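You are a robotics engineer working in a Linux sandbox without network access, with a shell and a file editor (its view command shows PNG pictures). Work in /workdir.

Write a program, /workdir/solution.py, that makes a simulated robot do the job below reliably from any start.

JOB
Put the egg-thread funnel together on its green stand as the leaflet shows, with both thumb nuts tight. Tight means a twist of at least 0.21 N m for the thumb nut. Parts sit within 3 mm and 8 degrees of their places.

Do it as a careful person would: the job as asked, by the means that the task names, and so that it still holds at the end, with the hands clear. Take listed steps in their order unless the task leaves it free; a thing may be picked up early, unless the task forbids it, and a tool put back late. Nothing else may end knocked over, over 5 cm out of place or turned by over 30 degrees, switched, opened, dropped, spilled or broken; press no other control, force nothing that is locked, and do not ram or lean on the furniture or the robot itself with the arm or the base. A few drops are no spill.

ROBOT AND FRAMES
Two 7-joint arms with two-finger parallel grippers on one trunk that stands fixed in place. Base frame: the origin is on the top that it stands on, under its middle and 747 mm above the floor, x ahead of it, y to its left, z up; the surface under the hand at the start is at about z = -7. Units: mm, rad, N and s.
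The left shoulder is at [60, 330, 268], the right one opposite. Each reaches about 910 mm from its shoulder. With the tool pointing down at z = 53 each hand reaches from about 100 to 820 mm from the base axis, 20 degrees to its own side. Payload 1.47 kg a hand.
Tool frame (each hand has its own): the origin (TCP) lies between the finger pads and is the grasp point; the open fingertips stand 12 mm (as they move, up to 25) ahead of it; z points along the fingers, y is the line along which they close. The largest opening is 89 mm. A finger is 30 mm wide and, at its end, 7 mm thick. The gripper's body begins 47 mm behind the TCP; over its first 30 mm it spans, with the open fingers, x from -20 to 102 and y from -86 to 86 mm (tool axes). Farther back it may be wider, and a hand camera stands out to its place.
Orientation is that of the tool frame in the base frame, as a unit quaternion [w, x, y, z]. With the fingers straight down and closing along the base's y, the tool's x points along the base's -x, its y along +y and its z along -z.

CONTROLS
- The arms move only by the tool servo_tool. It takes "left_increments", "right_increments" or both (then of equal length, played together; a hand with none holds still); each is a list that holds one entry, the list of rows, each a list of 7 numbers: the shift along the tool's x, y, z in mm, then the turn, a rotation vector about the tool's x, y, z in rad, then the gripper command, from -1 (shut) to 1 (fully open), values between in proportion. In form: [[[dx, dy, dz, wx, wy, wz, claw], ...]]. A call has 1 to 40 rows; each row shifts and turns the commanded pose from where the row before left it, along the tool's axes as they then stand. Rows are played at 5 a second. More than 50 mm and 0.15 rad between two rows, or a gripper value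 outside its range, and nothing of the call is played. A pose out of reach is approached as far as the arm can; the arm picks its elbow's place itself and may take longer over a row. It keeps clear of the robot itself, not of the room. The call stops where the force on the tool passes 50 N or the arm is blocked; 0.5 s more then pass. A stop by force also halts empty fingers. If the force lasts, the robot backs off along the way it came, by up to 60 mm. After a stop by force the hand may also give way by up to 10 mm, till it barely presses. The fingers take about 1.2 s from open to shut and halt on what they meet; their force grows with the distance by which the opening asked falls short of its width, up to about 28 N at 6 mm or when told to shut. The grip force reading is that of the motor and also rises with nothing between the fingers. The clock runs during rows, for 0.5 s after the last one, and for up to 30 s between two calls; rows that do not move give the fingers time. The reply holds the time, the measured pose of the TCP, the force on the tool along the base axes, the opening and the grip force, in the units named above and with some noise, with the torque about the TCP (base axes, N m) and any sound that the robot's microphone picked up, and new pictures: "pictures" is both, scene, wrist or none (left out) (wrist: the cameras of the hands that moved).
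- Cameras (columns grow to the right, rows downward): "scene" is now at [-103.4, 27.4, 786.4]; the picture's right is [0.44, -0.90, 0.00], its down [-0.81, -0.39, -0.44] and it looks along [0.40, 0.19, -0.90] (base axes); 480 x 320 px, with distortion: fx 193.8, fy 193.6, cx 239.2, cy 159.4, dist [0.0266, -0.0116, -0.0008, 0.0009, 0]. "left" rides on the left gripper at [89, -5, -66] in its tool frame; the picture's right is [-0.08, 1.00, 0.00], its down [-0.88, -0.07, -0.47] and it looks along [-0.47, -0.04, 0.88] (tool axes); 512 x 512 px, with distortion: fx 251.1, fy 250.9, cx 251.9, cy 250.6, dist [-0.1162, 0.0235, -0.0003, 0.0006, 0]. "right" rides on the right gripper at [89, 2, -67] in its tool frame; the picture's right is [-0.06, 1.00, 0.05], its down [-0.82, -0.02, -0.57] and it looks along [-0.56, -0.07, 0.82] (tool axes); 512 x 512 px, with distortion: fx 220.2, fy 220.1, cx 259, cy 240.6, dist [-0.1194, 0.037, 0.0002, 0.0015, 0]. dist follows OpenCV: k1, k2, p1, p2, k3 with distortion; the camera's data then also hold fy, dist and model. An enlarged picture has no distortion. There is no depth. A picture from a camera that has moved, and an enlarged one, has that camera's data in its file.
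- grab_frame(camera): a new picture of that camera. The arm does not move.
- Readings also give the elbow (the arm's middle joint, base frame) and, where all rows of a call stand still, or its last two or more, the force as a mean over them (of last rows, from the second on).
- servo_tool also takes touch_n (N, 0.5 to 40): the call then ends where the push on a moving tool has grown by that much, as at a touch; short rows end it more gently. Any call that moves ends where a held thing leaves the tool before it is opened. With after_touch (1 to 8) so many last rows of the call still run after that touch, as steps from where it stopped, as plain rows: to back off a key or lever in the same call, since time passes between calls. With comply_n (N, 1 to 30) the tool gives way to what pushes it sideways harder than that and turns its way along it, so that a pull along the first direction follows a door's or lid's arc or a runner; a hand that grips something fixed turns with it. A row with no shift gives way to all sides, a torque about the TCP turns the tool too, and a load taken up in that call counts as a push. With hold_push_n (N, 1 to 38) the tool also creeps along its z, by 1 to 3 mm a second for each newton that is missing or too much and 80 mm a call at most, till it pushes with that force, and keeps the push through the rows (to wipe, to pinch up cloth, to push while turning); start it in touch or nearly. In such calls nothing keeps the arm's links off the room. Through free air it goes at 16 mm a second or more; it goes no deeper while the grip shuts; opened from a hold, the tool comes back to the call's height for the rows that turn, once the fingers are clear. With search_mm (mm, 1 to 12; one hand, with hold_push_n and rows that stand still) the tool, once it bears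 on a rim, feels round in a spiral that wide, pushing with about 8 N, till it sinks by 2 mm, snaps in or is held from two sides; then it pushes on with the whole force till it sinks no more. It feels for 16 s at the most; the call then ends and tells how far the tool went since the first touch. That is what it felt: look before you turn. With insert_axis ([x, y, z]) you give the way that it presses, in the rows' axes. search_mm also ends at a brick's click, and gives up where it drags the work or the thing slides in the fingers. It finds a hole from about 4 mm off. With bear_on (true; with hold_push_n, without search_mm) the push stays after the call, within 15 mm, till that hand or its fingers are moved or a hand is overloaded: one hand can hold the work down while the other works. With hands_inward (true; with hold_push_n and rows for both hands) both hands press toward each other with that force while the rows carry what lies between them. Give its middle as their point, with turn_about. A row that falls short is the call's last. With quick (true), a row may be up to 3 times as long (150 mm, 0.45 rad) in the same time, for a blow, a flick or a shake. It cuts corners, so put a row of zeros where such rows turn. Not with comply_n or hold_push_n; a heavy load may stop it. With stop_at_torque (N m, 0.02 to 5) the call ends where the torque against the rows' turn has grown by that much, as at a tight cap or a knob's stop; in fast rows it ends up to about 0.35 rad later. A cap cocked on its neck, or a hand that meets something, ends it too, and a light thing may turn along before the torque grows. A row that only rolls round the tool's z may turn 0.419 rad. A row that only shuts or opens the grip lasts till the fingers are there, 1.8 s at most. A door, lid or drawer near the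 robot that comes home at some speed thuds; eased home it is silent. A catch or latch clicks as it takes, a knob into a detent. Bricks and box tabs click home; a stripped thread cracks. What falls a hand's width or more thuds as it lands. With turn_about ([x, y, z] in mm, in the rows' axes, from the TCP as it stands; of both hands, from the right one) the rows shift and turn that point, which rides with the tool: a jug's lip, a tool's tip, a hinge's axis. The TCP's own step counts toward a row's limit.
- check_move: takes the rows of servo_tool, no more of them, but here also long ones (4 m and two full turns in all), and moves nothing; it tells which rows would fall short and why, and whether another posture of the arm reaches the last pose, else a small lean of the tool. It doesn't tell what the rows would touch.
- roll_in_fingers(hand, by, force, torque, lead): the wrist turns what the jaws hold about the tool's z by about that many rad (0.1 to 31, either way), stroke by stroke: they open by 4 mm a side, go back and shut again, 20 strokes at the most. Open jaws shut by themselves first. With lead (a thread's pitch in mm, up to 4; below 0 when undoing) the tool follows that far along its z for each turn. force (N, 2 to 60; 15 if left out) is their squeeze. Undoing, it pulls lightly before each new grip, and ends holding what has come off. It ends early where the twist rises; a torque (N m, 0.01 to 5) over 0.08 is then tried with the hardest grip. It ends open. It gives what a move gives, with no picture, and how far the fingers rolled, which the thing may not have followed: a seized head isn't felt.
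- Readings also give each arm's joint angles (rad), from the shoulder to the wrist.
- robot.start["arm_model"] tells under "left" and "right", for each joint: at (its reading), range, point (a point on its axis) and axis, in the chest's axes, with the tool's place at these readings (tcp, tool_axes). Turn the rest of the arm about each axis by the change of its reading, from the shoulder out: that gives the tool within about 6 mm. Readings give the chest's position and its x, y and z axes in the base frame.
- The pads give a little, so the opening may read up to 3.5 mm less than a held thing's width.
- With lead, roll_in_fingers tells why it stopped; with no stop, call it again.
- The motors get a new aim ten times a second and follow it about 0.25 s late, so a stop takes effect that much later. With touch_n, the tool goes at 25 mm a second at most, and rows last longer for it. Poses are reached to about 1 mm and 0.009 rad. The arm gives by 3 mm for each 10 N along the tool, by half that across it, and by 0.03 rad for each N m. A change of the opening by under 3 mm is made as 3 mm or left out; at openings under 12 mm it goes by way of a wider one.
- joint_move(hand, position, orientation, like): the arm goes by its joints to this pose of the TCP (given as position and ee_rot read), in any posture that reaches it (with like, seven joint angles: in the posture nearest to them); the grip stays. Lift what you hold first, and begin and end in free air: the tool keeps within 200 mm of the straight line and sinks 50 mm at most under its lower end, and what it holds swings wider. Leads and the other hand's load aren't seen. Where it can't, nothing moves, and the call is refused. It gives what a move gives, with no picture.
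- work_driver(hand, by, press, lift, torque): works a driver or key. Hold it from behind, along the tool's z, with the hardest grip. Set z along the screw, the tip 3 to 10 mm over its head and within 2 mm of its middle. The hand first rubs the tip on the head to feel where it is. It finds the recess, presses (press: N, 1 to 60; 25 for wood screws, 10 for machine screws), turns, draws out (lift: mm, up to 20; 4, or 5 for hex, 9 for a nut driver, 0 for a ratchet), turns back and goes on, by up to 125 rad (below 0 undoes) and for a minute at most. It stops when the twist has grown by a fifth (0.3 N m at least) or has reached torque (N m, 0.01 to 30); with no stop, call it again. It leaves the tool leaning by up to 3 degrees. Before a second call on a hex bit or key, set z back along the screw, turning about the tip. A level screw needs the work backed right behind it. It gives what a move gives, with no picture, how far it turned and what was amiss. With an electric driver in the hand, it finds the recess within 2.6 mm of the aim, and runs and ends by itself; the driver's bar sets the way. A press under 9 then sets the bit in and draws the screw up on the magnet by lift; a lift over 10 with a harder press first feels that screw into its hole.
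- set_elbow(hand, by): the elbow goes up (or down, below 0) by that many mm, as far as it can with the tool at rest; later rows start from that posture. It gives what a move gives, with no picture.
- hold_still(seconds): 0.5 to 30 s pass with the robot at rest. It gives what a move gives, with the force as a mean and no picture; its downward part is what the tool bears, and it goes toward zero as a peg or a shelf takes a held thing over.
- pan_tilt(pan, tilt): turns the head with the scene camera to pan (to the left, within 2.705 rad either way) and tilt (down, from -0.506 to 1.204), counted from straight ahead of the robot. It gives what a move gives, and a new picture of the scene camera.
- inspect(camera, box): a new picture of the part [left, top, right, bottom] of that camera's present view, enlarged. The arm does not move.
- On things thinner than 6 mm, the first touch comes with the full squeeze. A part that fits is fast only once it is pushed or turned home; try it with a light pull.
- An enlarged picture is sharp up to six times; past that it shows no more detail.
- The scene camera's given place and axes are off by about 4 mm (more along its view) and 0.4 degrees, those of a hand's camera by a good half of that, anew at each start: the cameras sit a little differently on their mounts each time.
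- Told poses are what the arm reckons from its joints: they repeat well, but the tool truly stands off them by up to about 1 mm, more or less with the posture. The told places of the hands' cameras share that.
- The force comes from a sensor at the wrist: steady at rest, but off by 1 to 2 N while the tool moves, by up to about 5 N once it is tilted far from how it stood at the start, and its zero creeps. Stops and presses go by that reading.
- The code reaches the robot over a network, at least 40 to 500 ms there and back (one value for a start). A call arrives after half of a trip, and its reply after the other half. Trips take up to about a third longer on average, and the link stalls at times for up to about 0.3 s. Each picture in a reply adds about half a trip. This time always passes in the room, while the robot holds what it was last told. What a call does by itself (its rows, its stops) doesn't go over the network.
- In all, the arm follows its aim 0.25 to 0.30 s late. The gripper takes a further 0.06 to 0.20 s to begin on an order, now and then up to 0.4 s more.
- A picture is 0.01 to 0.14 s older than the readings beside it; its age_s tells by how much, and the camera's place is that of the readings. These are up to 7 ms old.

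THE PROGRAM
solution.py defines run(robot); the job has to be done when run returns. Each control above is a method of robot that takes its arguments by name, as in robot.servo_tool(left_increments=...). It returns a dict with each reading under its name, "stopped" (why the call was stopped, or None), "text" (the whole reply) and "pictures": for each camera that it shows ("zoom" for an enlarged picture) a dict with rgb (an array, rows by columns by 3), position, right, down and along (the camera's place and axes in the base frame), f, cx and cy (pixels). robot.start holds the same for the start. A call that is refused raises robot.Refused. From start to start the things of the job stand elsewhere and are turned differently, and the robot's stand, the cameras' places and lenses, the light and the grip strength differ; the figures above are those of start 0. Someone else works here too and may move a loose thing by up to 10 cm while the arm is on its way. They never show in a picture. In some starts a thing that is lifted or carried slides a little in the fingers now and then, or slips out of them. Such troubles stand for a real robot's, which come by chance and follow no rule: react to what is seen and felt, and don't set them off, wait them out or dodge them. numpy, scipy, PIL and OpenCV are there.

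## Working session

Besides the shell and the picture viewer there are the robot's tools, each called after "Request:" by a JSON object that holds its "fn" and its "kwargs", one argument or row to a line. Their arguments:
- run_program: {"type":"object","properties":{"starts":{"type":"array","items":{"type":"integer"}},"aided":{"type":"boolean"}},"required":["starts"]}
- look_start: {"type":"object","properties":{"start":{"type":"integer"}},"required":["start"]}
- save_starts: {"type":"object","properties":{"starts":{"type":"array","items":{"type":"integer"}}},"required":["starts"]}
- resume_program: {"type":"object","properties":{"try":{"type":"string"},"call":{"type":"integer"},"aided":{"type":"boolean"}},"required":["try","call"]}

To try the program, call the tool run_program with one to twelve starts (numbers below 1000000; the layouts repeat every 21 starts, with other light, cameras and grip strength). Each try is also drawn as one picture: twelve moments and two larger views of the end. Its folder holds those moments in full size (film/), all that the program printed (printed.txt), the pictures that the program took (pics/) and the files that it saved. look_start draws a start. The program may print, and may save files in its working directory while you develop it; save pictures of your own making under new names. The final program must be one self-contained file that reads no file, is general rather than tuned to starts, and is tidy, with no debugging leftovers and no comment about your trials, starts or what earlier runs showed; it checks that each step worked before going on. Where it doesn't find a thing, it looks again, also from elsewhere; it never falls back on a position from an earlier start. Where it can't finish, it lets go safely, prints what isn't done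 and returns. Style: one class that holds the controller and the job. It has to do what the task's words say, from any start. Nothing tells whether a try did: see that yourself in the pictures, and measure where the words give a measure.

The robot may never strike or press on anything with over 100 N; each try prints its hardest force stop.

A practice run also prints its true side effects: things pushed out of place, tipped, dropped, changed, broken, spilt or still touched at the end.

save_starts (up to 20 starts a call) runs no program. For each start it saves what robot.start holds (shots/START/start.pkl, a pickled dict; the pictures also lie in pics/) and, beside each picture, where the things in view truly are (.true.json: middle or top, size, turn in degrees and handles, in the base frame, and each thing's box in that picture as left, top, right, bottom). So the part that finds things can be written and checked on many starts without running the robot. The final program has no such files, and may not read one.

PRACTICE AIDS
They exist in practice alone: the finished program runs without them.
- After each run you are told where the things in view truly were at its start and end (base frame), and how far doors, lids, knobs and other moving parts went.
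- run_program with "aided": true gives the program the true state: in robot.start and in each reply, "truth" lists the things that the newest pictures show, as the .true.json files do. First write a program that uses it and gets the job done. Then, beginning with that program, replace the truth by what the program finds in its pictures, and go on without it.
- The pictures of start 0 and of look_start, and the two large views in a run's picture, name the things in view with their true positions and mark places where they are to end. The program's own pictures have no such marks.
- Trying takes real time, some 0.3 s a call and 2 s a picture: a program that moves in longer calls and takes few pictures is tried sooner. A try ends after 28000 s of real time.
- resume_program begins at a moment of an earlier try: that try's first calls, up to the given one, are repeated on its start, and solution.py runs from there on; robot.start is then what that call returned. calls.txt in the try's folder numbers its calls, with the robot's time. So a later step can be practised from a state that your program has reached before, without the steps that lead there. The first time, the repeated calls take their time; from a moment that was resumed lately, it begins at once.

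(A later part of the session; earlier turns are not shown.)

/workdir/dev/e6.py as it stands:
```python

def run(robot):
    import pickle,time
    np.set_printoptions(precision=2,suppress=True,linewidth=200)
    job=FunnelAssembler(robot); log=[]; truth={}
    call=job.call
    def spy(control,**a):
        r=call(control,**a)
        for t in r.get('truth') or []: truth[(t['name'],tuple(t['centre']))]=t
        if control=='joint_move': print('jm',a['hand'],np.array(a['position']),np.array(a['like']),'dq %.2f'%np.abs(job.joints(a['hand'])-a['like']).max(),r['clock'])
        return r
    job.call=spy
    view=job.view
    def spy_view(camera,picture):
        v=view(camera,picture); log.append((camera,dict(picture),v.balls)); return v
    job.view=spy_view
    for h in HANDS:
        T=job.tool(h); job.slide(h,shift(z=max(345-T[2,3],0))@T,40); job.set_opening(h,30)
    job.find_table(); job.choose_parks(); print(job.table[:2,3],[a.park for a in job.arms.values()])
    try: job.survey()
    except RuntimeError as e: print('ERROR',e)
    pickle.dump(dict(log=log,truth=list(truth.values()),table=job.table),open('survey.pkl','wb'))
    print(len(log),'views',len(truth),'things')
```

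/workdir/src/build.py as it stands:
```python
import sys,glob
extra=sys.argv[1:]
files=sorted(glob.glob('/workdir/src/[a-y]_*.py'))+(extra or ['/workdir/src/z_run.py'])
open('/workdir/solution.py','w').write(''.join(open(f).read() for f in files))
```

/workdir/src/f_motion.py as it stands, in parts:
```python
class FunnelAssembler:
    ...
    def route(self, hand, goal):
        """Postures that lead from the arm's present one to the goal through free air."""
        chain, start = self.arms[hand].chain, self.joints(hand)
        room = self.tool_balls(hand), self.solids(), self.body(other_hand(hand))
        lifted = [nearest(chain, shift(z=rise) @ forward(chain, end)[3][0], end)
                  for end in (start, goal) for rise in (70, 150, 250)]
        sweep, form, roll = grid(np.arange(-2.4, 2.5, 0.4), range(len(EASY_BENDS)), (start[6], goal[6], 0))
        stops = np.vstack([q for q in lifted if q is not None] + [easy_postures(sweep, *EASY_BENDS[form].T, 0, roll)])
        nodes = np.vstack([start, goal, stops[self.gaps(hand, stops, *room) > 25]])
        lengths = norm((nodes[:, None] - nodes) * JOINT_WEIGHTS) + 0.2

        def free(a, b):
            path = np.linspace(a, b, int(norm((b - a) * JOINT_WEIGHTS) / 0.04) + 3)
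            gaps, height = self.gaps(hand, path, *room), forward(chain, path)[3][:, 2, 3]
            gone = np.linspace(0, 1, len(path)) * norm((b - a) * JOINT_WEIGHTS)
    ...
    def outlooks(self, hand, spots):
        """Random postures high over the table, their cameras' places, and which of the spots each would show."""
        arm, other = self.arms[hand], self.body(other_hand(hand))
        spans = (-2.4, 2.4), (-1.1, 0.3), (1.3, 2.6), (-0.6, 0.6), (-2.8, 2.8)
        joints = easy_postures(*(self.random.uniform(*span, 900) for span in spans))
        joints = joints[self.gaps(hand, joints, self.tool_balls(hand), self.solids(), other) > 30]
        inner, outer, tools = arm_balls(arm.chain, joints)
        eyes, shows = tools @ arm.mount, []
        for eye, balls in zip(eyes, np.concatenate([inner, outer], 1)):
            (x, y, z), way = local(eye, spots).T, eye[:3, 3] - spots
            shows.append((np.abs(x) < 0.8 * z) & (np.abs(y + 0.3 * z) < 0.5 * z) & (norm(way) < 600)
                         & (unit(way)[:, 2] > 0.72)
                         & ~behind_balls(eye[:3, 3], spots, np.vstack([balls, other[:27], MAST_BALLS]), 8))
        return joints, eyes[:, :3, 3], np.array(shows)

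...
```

```bash
cd /workdir && cat dev/vis.py dev/dims.py dev/layouts.py dev/fake.py dev/t5.py; ls runs runs/011_start14
```

```text
import numpy as np, cv2
from collections import namedtuple
from scipy.spatial.transform import Rotation
from kin import unit, dot, cross, wrap

Band = namedtuple("Band", "length width corner z0 z1 x y grow hollow drawn", defaults=(0, 0, 0, False, "01s"))

def disc(diameter, z0, z1, **more):
    return Band(diameter, diameter, diameter / 2, z0, z1, **more)

def pose(position=(0, 0, 0), turn=(0, 0, 0)):
    T = np.eye(4)
    T[:3, :3] = Rotation.from_rotvec(turn).as_matrix()
    T[:3, 3] = position
    return T

def placed(T, points):
    return points @ T[:3, :3].T + T[:3, 3]

def local(T, points):
    return (points - T[:3, 3]) @ T[:3, :3]

def band_distance(b, p):
    z = p[..., 2]
    grow = b.grow * np.clip((z - b.z0) / (b.z1 - b.z0), 0, 1) if b.grow else 0
    dx = np.abs(p[..., 0] - b.x) - b.length / 2 + b.corner
    dy = np.abs(p[..., 1] - b.y) - b.width / 2 + b.corner
    side = np.hypot(np.maximum(dx, 0), np.maximum(dy, 0)) + np.minimum(np.maximum(dx, dy), 0) - b.corner - grow
    ends = np.maximum(b.z0 - z, z - b.z1)
    return np.hypot(np.maximum(side, 0), np.maximum(ends, 0)) + np.minimum(np.maximum(side, ends), 0)

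def inside(shape, p, depth=0.3):
    solid = np.zeros(p.shape[:-1], bool)
    for b in shape:
        if not b.hollow:
            solid |= band_distance(b, p) < -depth
    for b in shape:
        if b.hollow:
            solid &= band_distance(b, p) > depth
    return solid

def hidden(shape, points, eye):
    reach = max(max(b.length / 2 + abs(b.x), b.z1 - b.z0) for b in shape) * 2
    steps = np.r_[np.arange(0.7, 10, 0.9), np.arange(10, min(reach, 200), 2.5)]
    way = eye - points
    span = np.linalg.norm(way, axis=1)[:, None]
    return (inside(shape, points[:, None] + steps[:, None] * (way / span)[:, None]) & (steps < span)).any(1)

def rim(b, step):
    """Points round a band at its z0, with their outward normals."""
    a, c = b.length / 2 - b.corner, b.width / 2 - b.corner
    points, normals = [], []
    for k, (sx, sy) in enumerate(((1, 1), (-1, 1), (-1, -1), (1, -1))):
        n = int(np.ceil(np.pi / 2 * b.corner / step)) if a or c else max(5, int(np.pi / 2 * b.corner / step))
        angle = (k + (np.arange(n) + 0.5) / max(n, 1)) * np.pi / 2
        arc = np.c_[np.cos(angle), np.sin(angle)]
        points.append([sx * a, sy * c] + b.corner * arc), normals.append(arc)
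        out = np.array([(0, 1), (-1, 0), (0, -1), (1, 0)][k], float)
        half = c if k % 2 else a
        n = int(2 * half / step)
        t = ((np.arange(n) + 0.5) / max(n, 1) * 2 - 1) * half
        points.append(out * [b.length / 2, b.width / 2] + t[:, None] * out[::-1]), normals.append(np.tile(out, (n, 1)))
    points, normals = np.vstack(points) + [b.x, b.y], np.vstack(normals)
    return np.c_[points, np.full(len(points), b.z0)], np.c_[normals, np.zeros(len(points))]

def edges(shape, eye, step, pixel):
    """Points on the edges of a shape that face the eye: points, tangents, index of the band."""
    out = []
    up = np.array([0, 0, 1.0])
    for i, b in enumerate(shape):
        low, normal = rim(b, step)
        rise = b.grow * normal + (b.z1 - b.z0) * up
        wall = (normal - up * b.grow / (b.z1 - b.z0)) * (-1 if b.hollow else 1)
        wall_seen = dot(wall, eye - low) > 0
        tangent = cross(up + 0 * normal, normal)
        apart = np.abs(dot(rise, unit(cross(tangent, eye - low)))) > 3 * pixel
        for end, points, face_seen in (("0", low, eye[2] < b.z0), ("1", low + rise, eye[2] > b.z1)):
            if end in b.drawn:
                keep = (wall_seen != face_seen) | (wall_seen & (apart | b.hollow))
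                out.append((points[keep], tangent[keep], np.full(keep.sum(), i)))
        away = eye[:2] - [b.x, b.y]
        lean = (b.corner + b.grow * (eye[2] - b.z0) / (b.z1 - b.z0)) / np.linalg.norm(away)
        if "s" in b.drawn and b.length == b.width == 2 * b.corner and not b.hollow and abs(lean) < 1:
            n = max(2, int((b.z1 - b.z0) / step))
            t = ((np.arange(n) + 0.5) / n)[:, None]
            for angle in np.arctan2(away[1], away[0]) + np.array([1, -1]) * np.arccos(lean):
                normal = np.array([np.cos(angle), np.sin(angle), 0])
                rise = b.grow * normal + (b.z1 - b.z0) * up
                out.append(([b.x, b.y, b.z0] + b.corner * normal + t * rise, np.tile(unit(rise), (n, 1)), np.full(n, i)))
    return [np.concatenate(part) for part in zip(*out)]

def project(view, points):
    """Pixels and depths of points given in the camera's frame."""
    z = np.maximum(points[..., 2], 1e-3)
    x, y = points[..., 0] / z, points[..., 1] / z
    if view["dist"] is not None:
        k1, k2, p1, p2, _ = view["dist"]
        r2 = np.minimum(x * x + y * y, 2.2)
        gain = 1 + k1 * r2 + k2 * r2 * r2
        x, y = x * gain + 2 * p1 * x * y + p2 * (r2 + 2 * x * x), y * gain + p1 * (r2 + 2 * y * y) + 2 * p2 * x * y
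    return np.stack([view["fx"] * x + view["cx"], view["fy"] * y + view["cy"]], -1)

def pixels(view, points):
    return project(view, local(view["eye"], points))

def sample(image, uv):
    uv = uv.astype(np.float32)
    return cv2.remap(image, uv[..., 0], uv[..., 1], cv2.INTER_LINEAR, borderMode=cv2.BORDER_REPLICATE)

def make_view(picture, mount_error=np.eye(4)):
    told = np.eye(4)
    told[:3, :3] = Rotation.from_matrix(np.c_[picture["right"], picture["down"], picture["along"]]).as_matrix()
    told[:3, 3] = picture["position"]
    rgb = np.asarray(picture["rgb"], np.float32)
    return dict(told=told, eye=told @ mount_error, fx=picture["f"], fy=picture.get("fy", picture["f"]), cx=picture["cx"], cy=picture["cy"],
                dist=picture.get("dist"), tone=cv2.GaussianBlur(np.log(rgb + 25), (0, 0), 0.8), screens=[])

def in_picture(view, uv, margin=2):
    h, w = view["tone"].shape[:2]
    return (uv[..., 0] > margin) & (uv[..., 0] < w - 1 - margin) & (uv[..., 1] > margin) & (uv[..., 1] < h - 1 - margin)

def visible_edges(view, shape, T):
    eye = local(T, view["eye"][:3, 3])
    pixel = np.linalg.norm(eye) / view["fx"]
    size = max(max(b.length for b in shape), max(b.z1 for b in shape))
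    points, tangents, band = edges(shape, eye, max(size / 70, 2.5 * pixel), pixel)
    keep = in_picture(view, pixels(view, placed(T, points)), 4)
    keep[keep] = ~hidden(shape, points[keep], eye)
    for other, where in view["screens"]:
        keep[keep] = ~hidden(other, local(where, placed(T, points[keep])), local(where, view["eye"][:3, 3]))
    return points[keep], tangents[keep], band[keep]

def find_edges(view, points, tangents, reach, count=4):
    """The strongest steps in colour across each edge point: its pixel, the normal, their offsets and strengths."""
    uv = pixels(view, points)
    along = unit(pixels(view, points + 0.2 * tangents) - uv)
    normal = along[:, ::-1] * [1, -1]
    t = np.arange(-reach - 1.5, reach + 1.6, 0.5)
    grid = uv[:, None] + t[:, None] * normal[:, None]
    profile = sum(sample(view["tone"], grid + s * along[:, None]) for s in (-1.2, 0, 1.2)) / 3
    slope = np.linalg.norm(profile[:, 2:] - profile[:, :-2], axis=2)
    a, b, c = slope[:, :-2], slope[:, 1:-1], slope[:, 2:]
    strength = np.where((b > a) & (b >= c), b, 0)
    offset = t[2:-2] + 0.25 * (a - c) / np.minimum(a - 2 * b + c, -1e-9)
    best = np.argsort(-strength, axis=1)[:, :count]
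    return uv, normal, np.take_along_axis(offset, best, 1), np.take_along_axis(strength, best, 1)

def match(found, uv, spread):
    """Residuals and weights of the edge points, now at uv, against their likeliest steps."""
    start, normal, offset, strength = found
    residual = dot(uv - start, normal)[:, None] - offset
    weight = strength ** 2 / (strength ** 2 + 0.05 ** 2) * np.exp(-0.5 * (residual / spread) ** 2)
    best = np.argmax(weight * np.sqrt(strength), axis=1)[:, None]
    return np.take_along_axis(residual, best, 1)[:, 0], np.take_along_axis(weight, best, 1)[:, 0]
import sys; sys.path.insert(0,'/workdir/dev')
from util import load; from vis import *
np.set_printoptions(precision=2,suppress=True,linewidth=200)
R='/workdir/runs/'
def pics(*l):
    out=[]
    for run,cam,ids in l:
        for i in ids: out.append((cam,make_view(load(R+f'{run}_start1/pics/{i:03d}_zoom.png')),R+f'{run}_start1/pics/{i:03d}_zoom.png'))
    return out
def stand(d):
    s=[Band(d['L'],d['W'],5,d['b'],d['t']-d['c'],drawn='01'),Band(d['L'],d['W'],3,d['t']-d['c'],d['t'],grow=-d['c'],drawn='')]
    for x in (-d['p'],d['p']):
        s+=[disc(d['fd'],d['t'],d['fz'],x=x),disc(d['pd'],d['fz'],d['pz']-1,x=x),disc(d['pd'],d['pz']-1,d['pz'],x=x,grow=-1,drawn=''),disc(d['sd'],d['pz'],d['top']-1.2,x=x,drawn='s'),disc(d['sd'],d['top']-1.2,d['top'],x=x,grow=-1.2,drawn='1')]
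    for x,y in ((d['px'],d['py']),(-d['px'],d['py']),(d['px'],-d['py']),(-d['px'],-d['py']),(d['ex'],0),(-d['ex'],0)):
        s+=[disc(6,d['t'],d['pin']-4,x=x,y=y,drawn='s'),disc(6,d['pin']-4,d['pin'],x=x,y=y,grow=-1.6,drawn='1')]
    return s
def strip(d,t): return [Band(244,56,d['r'],0,t)]+[disc(d['hd'],-1e-3,t+1e-3,x=x,hollow=True) for x in (-d['hx'],d['hx'])]
def plate(d): return strip(d,8)+[disc(d['sd'],-1e-3,8.001,x=k*d['pitch'],hollow=True) for k in range(-2,3)]
def gasket(d): return strip(d,4)+[Band(d['wl'],d['ww'],0,-1e-3,4.001,hollow=True)]
def funnel(d): return strip(d,d['t'])+[Band(d['bl'],d['bw'],3,d['t'],60),Band(d['wl'],d['ww'],0,-1e-3,60.001,hollow=True)]
def pan(d): return [Band(150,54,d['r'],0,26),Band(d['wl'],d['ww'],0,2.5,26.001,hollow=True,drawn='1')]
def sieve(d): return [Band(d['bl'],d['bw'],3,0,d['z'],drawn='0'),Band(130,50,d['r'],d['z'],36),Band(d['wl'],d['ww'],0,2,36.001,hollow=True,drawn='1')]
def lid(d): return [Band(113,33,2,0,d['z0'],drawn=''),Band(130,50,d['r'],d['z0'],d['z1']),disc(d['kd'],d['z1'],d['kz'],drawn='s'),disc(d['kd'],d['kz'],32,grow=-d['kg'])]
def nut(d): return [disc(d['cd'],0,d['cz'],drawn='0s'),disc(d['kd'],d['cz'],18.5),disc(d['kd'],18.5,20,grow=-1.5,drawn='')]
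def spout(d): return [disc(d['td'],0,d['z1'],grow=(d['sd']-d['td'])/2,drawn='0s'),disc(d['sd'],d['z1'],d['z2'],drawn='s'),disc(16,d['z2'],41),disc(d['id'],d['z2']+2,41.001,hollow=True,drawn='1')]
def P(x,y,z,yaw,tilt=0): return pose((x,y,z),(0,0,np.radians(yaw)))@pose(turn=(0,np.radians(tilt),0))
O=[('stand',stand,dict(L=270,W=109,b=3,t=15,c=3,p=106,fd=32,fz=18,pd=20,pz=94.5,sd=8,top=118,px=55,py=31,ex=79,pin=23),P(266,102,-4,-98),pics(('004','left',[3,4,5,8]),('008','left',[24,32,36]),('007','left',[33,35,36]))),
('plate',plate,dict(r=14,hd=8.8,hx=106,sd=9.3,pitch=23),P(207,446,14,91),pics(('004','left',[13,14,15]),('008','left',[47]))),
('gasket',gasket,dict(r=14,hd=8.8,hx=106,wl=120,ww=40),P(318,419,14,98),pics(('004','left',[13,14]),('008','left',[51,47]))),
('funnel',funnel,dict(r=14,hd=8.8,hx=106,wl=120,ww=40,t=3,bl=125,bw=45),P(473,347,-4,98),pics(('004','left',[19]),('008','left',[54]))),
('pan',pan,dict(r=4,wl=145,ww=49),P(277,-186,-4,89),pics(('004','right',[23,25]))),
('sieve',sieve,dict(r=4,bl=118,bw=38,z=26,wl=114,ww=34),P(351,-98,-4,91),pics(('004','right',[24,23]),('008','left',[32]))),
('lid',lid,dict(r=4,z0=8,z1=10,kd=18,kz=29,kg=2.5),P(348,-252,-4,77),pics(('004','right',[25,23]),('007','right',[50]))),
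('nut',nut,dict(cd=18,cz=5,kd=29),P(252,-298,-4,0),pics(('007','right',[49,56]))),
('spout',spout,dict(td=3.5,sd=8.6,z1=21,z2=29,id=11),P(438,-293,1,137,79)@pose((0,0,-20.5)),pics(('004','right',[30,25]))),
]
def run():
    cams={'left':np.array([-1.67,1.72,-.13,0,-.0012,.0024]),'right':np.array([.54,-.67,-.42,-.001,-.0017,.0024])}
    x=[];sig=[];idx={}
    def add(n,v,s): idx[n]=slice(len(x),len(x)+len(v)); x.extend(v); sig.extend(s)
    for c in cams: add(c,cams[c],[2.5]*3+[0.004]*3)
    for n,f,d,T,V in O:
        add(n,[0]*6,[.6,.6,.3]+([.001,.001,.01] if n!='spout' else [.1,.02,.001])); add(n+'d',list(d.values()),[2]*len(d))
        for k,_ in enumerate(V): add((n,k),[0]*3,[.3]*3)
    x0=np.array(x,float); x=x0.copy(); sig=np.array(sig)
    def state(x,o,k):
        n,f,d,T,V=o; c,v,_=V[k]; p=x[idx[n]]
        v=dict(v); v['eye']=pose(x[idx[(n,k)]])@v['told']@pose(x[idx[c]][:3],x[idx[c]][3:])
        return v,f(dict(zip(d,x[idx[n+'d']]))),pose(p[:3])@T@pose(turn=p[3:])
    for mm in (1,1,1,.8,.8,.6,.6,.5,.5,.4,.3,.3,.25,.25,.2,.2):
        H=np.diag(1/sig**2); g=(x-x0)/sig**2; ims=[]
        for o in O:
            n,f,d,T0,V=o
            for k in range(len(V)):
                v,s,T=state(x,o,k); pts,tan,band=visible_edges(v,s,T)
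                if len(pts)<5: continue
                px=np.median(local(v['eye'],placed(T,pts))[:,2])/v['fx']; sp=max(mm/px,.8)
                F=find_edges(v,placed(T,pts),tan@T[:3,:3].T,int(2.5*sp+1)); r,w=match(F,F[0],sp)
                cols=np.r_[idx[V[k][0]],idx[n],idx[n+'d'],idx[(n,k)]]; J=np.zeros((len(pts),len(cols)))
                eye=local(T,v['eye'][:3,3])
                for j,cix in enumerate(cols):
                    x2=x.copy(); e=sig[cix]*.02; x2[cix]+=e; v2,s2,T2=state(x2,o,k); p2=pts.copy()
                    if idx[n+'d'].start<=cix<idx[n+'d'].stop:
                        for b,(b1,b2) in enumerate(zip(s,s2)):
                            m=band==b
                            if b1==b2 or not m.any(): continue
                            t=(pts[m,2]-b1.z0)/(b1.z1-b1.z0); q=pts[m].copy(); q[:,2]=b2.z0+t*(b2.z1-b2.z0)
                            side=lambda bb,qq:band_distance(bb._replace(z0=-1e3,z1=1e3,grow=0),qq)
                            nx=unit(np.c_[side(b1,q+[.01,0,0])-side(b1,q-[.01,0,0]),side(b1,q+[0,.01,0])-side(b1,q-[0,.01,0]),0*t])
                            q-=nx*((side(b2,q)-t*b2.grow)-(side(b1,q)-t*b1.grow))[:,None]; p2[m]=q
                    J[:,j]=dot(pixels(v2,placed(T2,p2))-F[0],F[1])/e
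                ww=w/(sp**2+1)*0.3
                H[np.ix_(cols,cols)]+=J.T@(J*ww[:,None]); g[cols]+=J.T@(ww*r)
                im=cv2.imread(V[k][2])
                for u,a in zip(F[0],w): cv2.circle(im,(int(u[0]*16),int(u[1]*16)),14,(0,255,0) if a>.3 else (0,0,255),-1,cv2.LINE_AA,4)
                ims.append(im)
        x=x-np.linalg.solve(H,g)
    for c in cams: print(c,x[idx[c]][:3],np.degrees(x[idx[c]][3:]))
    for n,f,d,T,V in O: print(n,x[idx[n]][:3],np.degrees(x[idx[n]][3:]),{k:round(float(v),2) for k,v in zip(d,x[idx[n+'d']])},[x[idx[(n,k)]].round(1).tolist() for k in range(len(V))])
    sel=[ims[i] for i in (0,4,7,8,9,11,18,20,22,24,30,31) if i<len(ims)]
    while len(sel)<12: sel.append(0*ims[0])
    cv2.imwrite('/tmp/a.png',np.vstack([np.hstack(sel[i:i+4]) for i in (0,4,8)]))
run()
import json,numpy as np,cv2,pickle
def things(s):
    T={}
    for c in ('scene','left','right'):
        for t in json.load(open(f'/workdir/shots/{s}/pics/000_{c}.true.json'))['things']: T[(t['name'],tuple(t['centre']))]=t
    return list(T.values())
if __name__=='__main__':
    ims=[]
    col={'drip pan':(150,200,220),'spout plate':(130,130,130),'gasket':(0,0,255),'copper funnel':(30,80,160),'brass spout':(0,160,160),'yolk sieve':(200,100,100),'funnel lid':(0,100,220),'thumb nut':(0,0,0),'leaflet':(200,0,200),'plate rest':(100,160,200),'spout rack':(80,180,240),'funnel stand':(0,120,0)}
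    for s in range(20):
        im=np.full((300,480,3),255,np.uint8); k=0.3
        f=lambda p:(int((240-p[1]*k)*16),int((255-p[0]*k)*16))
        for y in (330,-330): cv2.circle(im,f((60,y)),int(63*k*16),(0,0,0),1,cv2.LINE_AA,4)
        cv2.circle(im,f((-60,0)),int(55*k*16),(0,0,0),1,cv2.LINE_AA,4)
        hard=[]
        for t in things(s):
            a=np.radians(t['yaw']);R=np.array([[np.cos(a),-np.sin(a)],[np.sin(a),np.cos(a)]])
            L,W=t['size'][:2]
            if t['name']=='brass spout': L,W=24,24
            P=np.array([[L,W],[L,-W],[-L,-W],[-L,W]])/2@R.T+t['centre'][:2]
            cv2.polylines(im,[np.array([f(p) for p in P])],True,col[t['name']],1,cv2.LINE_AA,4)
            c=np.array(t['centre'][:2]); d=[np.hypot(*(c-[60,y])) for y in(330,-330)]
            if min(d)<200 or np.hypot(*(c-[-60,0]))<180: hard.append((t['name'],t['centre'][:2],int(d[0]),int(d[1])))
        print(s,hard)
        cv2.putText(im,str(s),(5,20),0,0.7,(0,0,0),2); cv2.rectangle(im,(0,0),(479,299),(0,0,0))
        ims.append(im)
    cv2.imwrite('/tmp/a.png',np.vstack([np.hstack(ims[i:i+4]) for i in range(0,20,4)]))
import glob,pickle,time,sys,json
for f in sorted(glob.glob('/workdir/src/[a-y]_*.py')): exec(compile(open(f).read(),f,'exec'))
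np.set_printoptions(precision=2,suppress=True,linewidth=200)
class Fake:
    class Refused(Exception): pass
    def __init__(s,n):
        s.start=pickle.load(open(f'/workdir/shots/{n}/start.pkl','rb')); s.st=dict(s.start); s.hops=0
        s.ch={h:make_chain(s.start['arm_model'][h],np.array(s.start['chest position'])) for h in HANDS}
    def put(s,h,q,T=None):
        T=forward(s.ch[h],q)[3][0] if T is None else T
        s.st.update({h+'_joint angles':list(q),h+'_position':list(T[:3,3]),h+'_ee_rot':list(np.roll(Rotation.from_matrix(T[:3,:3]).as_quat(),1)),'stopped':None}); return dict(s.st)
    def joint_move(s,hand,position,orientation,like): s.hops+=1; return s.put(hand,np.array(like))
    def servo_tool(s,**a):
        h='left' if 'left_increments' in a else 'right'; q=np.array(s.st[h+'_joint angles']); T=shift(*s.st[h+'_position']); T[:3,:3]=Rotation.from_quat(np.roll(s.st[h+'_ee_rot'],-1)).as_matrix()
        for r in a[h+'_increments'][0]:
            T=T@shift(*r[:3])@turn(*r[3:6]); n=nearest(s.ch[h],T,q)
            if n is None: print('fake: no posture')
            else: q=n
        s.st[h+'_grip_width']=44.4*(r[6]+1); return s.put(h,q,T)
    def pan_tilt(s,**a): return dict(s.st)
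    def grab_frame(s,**a): return dict(s.st)
exec(open('/workdir/dev/fake.py').read())
for n in map(int,sys.argv[1:]):
    r=Fake(n); job=FunnelAssembler(r); t=time.time()
    v=job.view('scene',r.start['pictures']['scene']); hue,v.free=table_hues(v,job.table); v.colours={'table':np.exp(-0.5*np.sum((hue/np.float32([.5,.12,.07]))**2,2))}
    T=search(TABLE,shift(),[v],np.array([100,-450,0]),np.array([500,450,0]),1)[0][1]; job.table=T@turn(z=np.pi*(T[0,0]<0))
    for h in HANDS:
        T=job.tool(h); job.slide(h,shift(z=max(345-T[2,3],0))@T,40); job.set_opening(h,30)
    job.choose_parks(); job.look=lambda h:h
    route=job.route
    def spy(h,g):
        try: return route(h,g)
        except RuntimeError:
            room=job.tool_balls(h),job.solids(),job.body(other_hand(h))
            print('fail',job.joints(h),g,job.gaps(h,np.linspace(job.joints(h),g,15),*room)); raise
    job.route=spy
    try: print(n,job.survey(),r.hops,'%.1f s'%(time.time()-t))
    except RuntimeError as e: print(n,e,'%.1f s'%(time.time()-t))
runs:
002_start1
003_start1
004_start1
006_start1
007_start1
008_start1
009_start1
010_start1
011_start10
011_start14

runs/011_start14:
calls.txt
film
film.png
pics
printed.txt
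solution.py
survey.pkl
```

```bash
cd /workdir && cat dev/e5.py dev/base.py; cat runs/011_start14/printed.txt | tail -50
```

```text
import pickle
def H(p,R):
    T=np.eye(4); T[:3,:3]=R; T[:3,3]=p; return T
class C(B):
    cmd={}
    def pose(s,h): return s.cmd[h] if h in s.cmd else B.pose(s,h)
    def move(s,h,p,R,step=40,rot=0.14,claw=None,**k):
        rows=s.rows(h,p,R,step,rot,claw)
        r=s.upd(s.r.servo_tool(**{h+'_increments':[rows]},**k))
        p1,R1=B.pose(s,h); s.cmd[h]=(p1,R1) if r['stopped'] else (np.array(p,float),R)
        print('move',h,np.array(p),'err',p1-p,np.round(np.degrees(Rot.from_matrix(R1@R.T).as_rotvec()),2),r['stopped'] and r['stopped'][:90],'F',r[h+'_ft_force'],r[h+'_wrist_torque'],'w',r[h+'_grip_width'],'t',r['clock'])
        return r
    def jm(s,h,p,R):
        r=B.jm(s,h,p,R)
        if r: s.cmd[h]=(np.array(p,float),R)
        return r
def run(robot):
    b=C(robot)
    def truth(r,name):
        for t in r['truth']:
            if name in t['name']: print('   ',t)
    def mv(h,T,**k): return b.move(h,T[:3,3],T[:3,:3],**k)
    def jm(h,T): return b.jm(h,T[:3,3],T[:3,:3])
    def up(T,z): return H([0,0,z],np.eye(3))@T
    def look(h,P,rad):
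        r=robot.grab_frame(camera=h); p=r['pictures'][h]; b.zoom(h,p,P,rad); return r
    def carry(name,h,src,dst,G,op,rad=140,lift=170,over=35,touch=4,deep=-2,op2=None,fin=None):
        print('=====',name)
        jm(h,up(src@G,lift)); b.grip(h,op); mv(h,up(src@G,15)); mv(h,src@G,step=5,touch_n=8); b.grip(h,-1)
        mv(h,up(src@G,30),step=10); mv(h,up(src@G,lift+60)); r=b.upd(robot.hold_still(seconds=0.5)); print('weight',r[h+'_mean force'],r[h+'_wrist_torque'])
        jm(h,up(dst@G,110)); mv(h,up(dst@G,over)); look(h,dst[:3,3]+[0,0,over],rad)
        r=mv(h,up(dst@G,deep),step=3,touch_n=touch)
        if fin: fin()
        else: b.grip(h,op2 or op)
        p,R=b.pose(h); mv(h,up(H(p,R),100)); truth(look(h,dst[:3,3],rad),name)
    P=lambda x,y,z,a: H([x,y,z],Rz(np.radians(a)))
    S=P(265.86,102.02,-4,82.11)
    b.move('left',[450,213,400],down(180)); b.move('right',[550,-330,400],down(180))
    b.jm('left',[400,480,350],down(90)); b.jm('right',[400,-330,350],down(90))
    p=np.array([400,-330,350.])
    for d in ([0,0,0],[0,0,0],[0,0,-30],[0,0,0],[.5,0,0],[.5,0,0],[.5,0,0],[-.5,0,0],[-.5,0,0],[0,0,-10],[0,.5,0],[0,.5,0],[0,-.5,0],[0,-.5,0],[0,0,-10],[0,0,-3],[0,0,-3],[0,0,3],[0,0,-3]):
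        p=p+d; b.move('right',p,down(90))
    carry('pan','right',P(277.1,-185.9,-4,88.7),S@P(0,0,15,0),H([-10,0,30],down(0,8)),0.7)
    b.jm('right',[400,-330,350],down(90))
    carry('plate','left',P(206.4,446,14,-89.3),S@P(0,0,95,180),H([0,0,17],down(0,0)),0.6)
    b.jm('left',[400,480,350],down(90))
    A=Rz(np.radians(137))@Ry(np.radians(79)); tip=np.array([438,-293,1])-20.5*A[:,2]+[-.75,-1.22,-.06]
    ax=A@Rot.from_rotvec(np.radians([5.2,.5,0])).as_matrix()[:,2]
    yaw=np.degrees(np.arctan2(-ax[1],-ax[0]))
    Rs=Rz(np.radians(yaw))@Ry(np.radians(-79.5)); sp=H(tip,Rs)
    R=down(yaw,48); head=tip+35.5*ax
    G=np.linalg.inv(sp)@H(head-R@np.array([-10.4,0,20.4]),R)
    carry('spout','right',sp,S@P(0,0,103-30,0),G,-0.2,rad=40,over=40,touch=2,op2=-0.5)
    b.jm('right',[400,-330,350],down(90))
    carry('gasket','left',P(317.7,418.9,14,-81.76),S@P(0,0,103,180),H([0,0,19.5],down(0,0)),0.6,over=25)
    carry('funnel','left',P(473.1,347.8,-4,-82.3),S@P(0,0,107,180),H([0,0,58],down(0,0)),0.6,over=25)
    b.jm('left',[400,480,350],down(90))
    def screw():
        for i in range(2):
            r=b.upd(robot.roll_in_fingers(hand='right',by=31,force=15,torque=0.3,lead=1.25)); print(r['text']); truth(look('right',r['right_position'],60),'nut')
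        b.cmd.pop('right')
    carry('nut','right',P(252.15,-298.3,-4,90),S@P(-106,0,109,180),H([0,0,34],down(0,0)),0.2,rad=40,over=25,fin=screw)
    b.jm('right',[400,-330,350],down(90))
    carry('sieve','right',P(351.3,-97.85,-4,91.4),S@P(0,0,142,0),H([0,0,48],down(0,0)),0.6,over=35)
    carry('lid','right',P(347.8,-252.35,-4,77.2),S@P(0,0,171,0),H([0,0,40],down(0,0)),0.1,over=20)
    b.jm('right',[400,-330,350],down(90))
import numpy as np, time
from scipy.spatial.transform import Rotation as Rot
np.set_printoptions(precision=2,suppress=True,linewidth=200)
def qR(q): return Rot.from_quat([q[1],q[2],q[3],q[0]]).as_matrix()
def Rq(R):
    q=Rot.from_matrix(R).as_quat(); return [float(q[3]),float(q[0]),float(q[1]),float(q[2])]
def Rz(a): return Rot.from_rotvec([0,0,a]).as_matrix()
def Ry(a): return Rot.from_rotvec([0,a,0]).as_matrix()
def down(yaw,pitch=0):
    # yaw: direction of tool x (camera side) in degrees; pitch>0: camera up
    return Rz(np.radians(yaw))@np.diag([1.,-1,-1])@Ry(np.radians(pitch))
class B:
    def __init__(s,robot):
        s.r=robot; s.st=dict(robot.start); s.claw={'left':1.,'right':1.}
    def upd(s,r):
        s.st.update(r); return r
    def pose(s,h): return np.array(s.st[h+'_position'],float), qR(s.st[h+'_ee_rot'])
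    def rows(s,h,p,R,step=40,rot=0.14,claw=None):
        p0,R0=s.pose(h)
        if claw is not None: s.claw[h]=claw
        w=Rot.from_matrix(R0.T@R).as_rotvec(); d=np.array(p,float)-p0
        n=max(1,int(np.ceil(max(np.linalg.norm(d)/step,np.linalg.norm(w)/rot))))
        out=[];Rc=R0
        for i in range(n):
            out.append([*map(float,Rc.T@d/n),*map(float,w/n),float(s.claw[h])]); Rc=Rc@Rot.from_rotvec(w/n).as_matrix()
        return out
    def move(s,h,p,R,step=40,rot=0.14,claw=None,**k):
        rows=s.rows(h,p,R,step,rot,claw)
        for i in range(0,len(rows),40):
            r=s.upd(s.r.servo_tool(**{h+'_increments':[rows[i:i+40]]},**k))
            if r['stopped']: break
        p1,R1=s.pose(h)
        print('move',h,np.array(p),'err',p1-p,np.round(np.degrees(Rot.from_matrix(R1@R.T).as_rotvec()),2),r['stopped'],'q',np.array(r[h+'_joint angles']),'F',r[h+'_ft_force'],'w',r[h+'_grip_width'],'t',r['clock'])
        return r
    def grip(s,h,c):
        s.claw[h]=c
        r=s.upd(s.r.servo_tool(**{h+'_increments':[[[0,0,0,0,0,0,float(c)]]]}))
        print('grip',h,c,r[h+'_grip_width'],r[h+'_finger_force'],r[h+'_ft_force'],r['clock']); return r
    def frame(s,c):
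        r=s.r.grab_frame(camera=c); return r['pictures'][c]
    def proj(s,pic,P):
        P=np.atleast_2d(P)-pic['position']
        x,y,z=P@pic['right'],P@pic['down'],P@pic['along']
        x,y=x/z,y/z
        if 'dist' in pic:
            k1,k2,p1,p2,k3=pic['dist']; r2=x*x+y*y; g=1+k1*r2+k2*r2*r2
            x,y=x*g+2*p1*x*y+p2*(r2+2*x*x),y*g+p1*(r2+2*y*y)+2*p2*x*y
        return np.c_[pic['f']*x+pic['cx'],pic.get('fy',pic['f'])*y+pic['cy']]
    def zoom(s,c,pic,P,rad):
        u=s.proj(pic,P)[0]; d=(np.array(P)-pic['position'])@pic['along']; k=rad*pic['f']/d
        H,W=pic['rgb'].shape[:2]
        box=[int(max(0,u[0]-k)),int(max(0,u[1]-k)),int(min(W,u[0]+k)),int(min(H,u[1]+k))]
        if d<0 or box[2]-box[0]<8 or box[3]-box[1]<8: print('zoom out of view',P); return None
        r=s.r.inspect(camera=c,box=box); print('zoom',box,r['text']); return r['pictures']['zoom']
    def geo(s,h): return arm_geometry(s.r.start['arm_model'][h],np.array([0,0,268.]))
    def jm(s,h,p,R,q7=None):
        g=s.geo(h); T=np.eye(4); T[:3,:3]=R; T[:3,3]=p
        Q=inverse(g,T,240); a,E,W,_=forward(g,Q)
        m=np.minimum(Q-g['range'][:,0],g['range'][:,1]-Q)
        c=Q[:,2]**2+0.3*Q[:,4]**2+10*(np.maximum(0.3-m,0)**2).sum(1)
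        q=Q[np.argmin(c)]
        return s.jq(h,q)
    def jq(s,h,q):
        T=forward(s.geo(h),np.array(q,float))[3][0]; t=time.time(); c=s.st['clock']
        try: r=s.upd(s.r.joint_move(hand=h,position=T[:3,3].tolist(),orientation=Rq(T[:3,:3]),like=list(map(float,q))))
        except s.r.Refused as e: print('refused',h,T[:3,3],np.array(q),e); return
        print('jm',h,T[:3,3],np.array(q),'dq',np.array(r[h+'_joint angles'])-q,'dp',np.array(r[h+'_position'])-T[:3,3],r['stopped'],'sim %.1f real %.1f'%(r['clock']-c,time.time()-t))
        return r
[270. 330.] [array([-1.6 , -0.85,  0.  ,  2.15,  0.  ,  1.84,  0.  ]), array([-1.6 , -0.85,  0.  ,  2.15,  0.  ,  1.84,  0.  ])]
jm right [ 396.61 -483.09  425.75] [-0.49 -0.31  0.07  1.79 -0.02  1.67 -1.19] dq 0.00 13.7
jm right [  54.03 -529.55  420.31] [-1.6  -0.85  0.    2.15  0.    1.84  0.  ] dq 0.06 16.8
jm left [247.7  632.89 348.81] [-1.02 -0.76  0.    2.48  0.    1.   -0.09] dq 0.02 21.1
jm left [228.21 573.77 352.97] [-0.97 -0.93  0.    2.51  0.    1.21 -0.24] dq 0.03 22.6
jm left [ 71.17 566.04 369.35] [-1.52 -1.06  0.    2.47  0.    1.45 -0.48] dq 0.05 24.6
jm left [124.7  572.66 393.25] [-1.31 -0.71  0.    2.16  0.    1.71 -1.59] dq 0.07 27.2
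jm left [-13.8  663.22 423.39] [-1.79 -0.24  0.    1.7   0.    1.88 -1.62] dq 0.08 29.2
jm left [393.77 837.92 379.34] [-0.99  0.22  0.    1.43  0.    1.19 -1.14] dq 0.00 32.2
jm left [451.4  692.88 395.94] [-0.75 -0.16  0.    1.91  0.    0.93 -1.57] dq 0.01 34.1
jm left [550.74 312.51 373.35] [ 0.04 -0.08  0.    1.75  0.    1.31 -0.64] dq 0.05 36.5
jm left [610.78 213.05 418.9 ] [ 0.21  0.16  0.    1.36  0.    1.4  -0.86] dq 0.01 38.4
jm left [410.68 181.85 408.04] [ 0.4  -0.23  0.    1.75  0.    1.69  1.76] dq 0.06 43.5
jm left [240.43 -10.64 383.5 ] [ 1.08 -0.52  0.    2.17  0.    1.23  2.14] dq 0.00 45.7
jm left [240.43 -10.64 383.5 ] [ 1.08 -0.52  0.    2.17  0.    1.23  2.14] dq 0.00 47.1
jm left [122.85 171.06 384.34] [ 1.19 -1.07  0.    2.36  0.    1.78 -0.44] dq 0.00 51.3
jm left [-41.06 219.94 428.37] [ 2.31 -0.81  0.    2.07  0.    2.09 -1.08] dq 0.05 53.8
jm left [148.7  189.74 424.6 ] [ 0.97 -0.82  0.02  2.1   0.01  2.01 -0.74] dq 0.01 56.7
jm left [234.91 383.82 421.84] [-0.31 -0.84  0.01  2.12  0.    1.92 -0.37] dq 0.02 59.0
jm left [ 54.04 529.78 420.24] [-1.6  -0.85  0.    2.15  0.    1.84  0.  ] dq 0.05 61.4
jm right [ 374.87 -521.65  459.47] [-0.53 -0.41 -0.01  1.82 -0.01  1.58 -1.16] dq 0.03 64.8
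jm right [540.22 -72.83 449.4 ] [ 0.49  0.02  0.    1.48  0.    1.32 -2.35] dq 0.09 67.9
jm right [540.22 -72.83 449.4 ] [ 0.49  0.02  0.    1.48  0.    1.32 -2.35] dq 0.09 70.1
jm right [175.06 -33.82 405.05] [ 1.2  -0.5   0.    2.    0.    1.64  0.  ] dq 0.04 74.0
jm right [  -5.17 -204.95  486.05] [ 2.05 -0.69  0.    1.82  0.    2.27  2.37] dq 0.01 77.6
left over 36 52
19 views 17 things
```

View /workdir/start0/pics/000_scene.png

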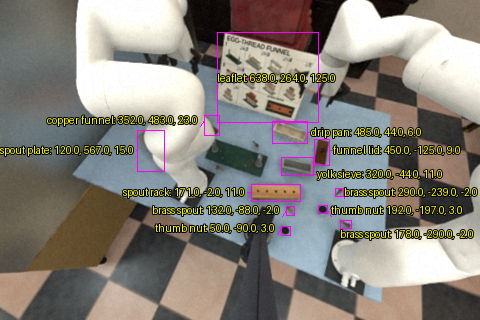

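```bash
cd /workdir && sed -i 's/spans = (-2.4, 2.4), (-1.1, 0.3)/spans = (-2.4, 1.7), (-1.1, 0.3)/; s/np.arange(-2.4, 2.5, 0.4)/np.arange(-2.4, 1.7, 0.4)/' src/f_motion.py && timeout 550 python dev/t5.py 0 3 8 9 10 12 15 2>&1 | tail -30; python src/build.py dev/e6.py
```

```text
left over 12 79
0 ['left', 'left', 'left', 'left', 'left', 'left', 'left', 'left', 'left', 'right', 'right', 'right', 'right', 'right'] 20 1.6 s
left over 7 66
3 ['left', 'left', 'left', 'left', 'left', 'left', 'left', 'left', 'left', 'right', 'right', 'right', 'right', 'right', 'right', 'right'] 25 1.6 s
left over 8 87
8 ['left', 'left', 'left', 'left', 'left', 'left', 'left', 'left', 'right', 'right', 'right', 'right', 'right', 'right'] 22 1.4 s
left over 8 80
9 ['left', 'left', 'left', 'left', 'left', 'left', 'left', 'left', 'right', 'right', 'right', 'right', 'right', 'right'] 22 1.4 s
left over 45 141
10 ['left', 'left', 'left', 'left', 'left', 'right', 'right', 'right', 'right', 'right', 'right', 'right', 'right', 'right', 'right', 'right', 'right'] 24 1.6 s
left over 7 83
12 ['left', 'left', 'left', 'left', 'left', 'left', 'left', 'left', 'left', 'right', 'right', 'right', 'right', 'right', 'right', 'right'] 23 1.7 s
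left over 10 95
15 ['left', 'left', 'left', 'left', 'left', 'left', 'left', 'left', 'left', 'right', 'right', 'right', 'right', 'right', 'right'] 25 1.5 s
```

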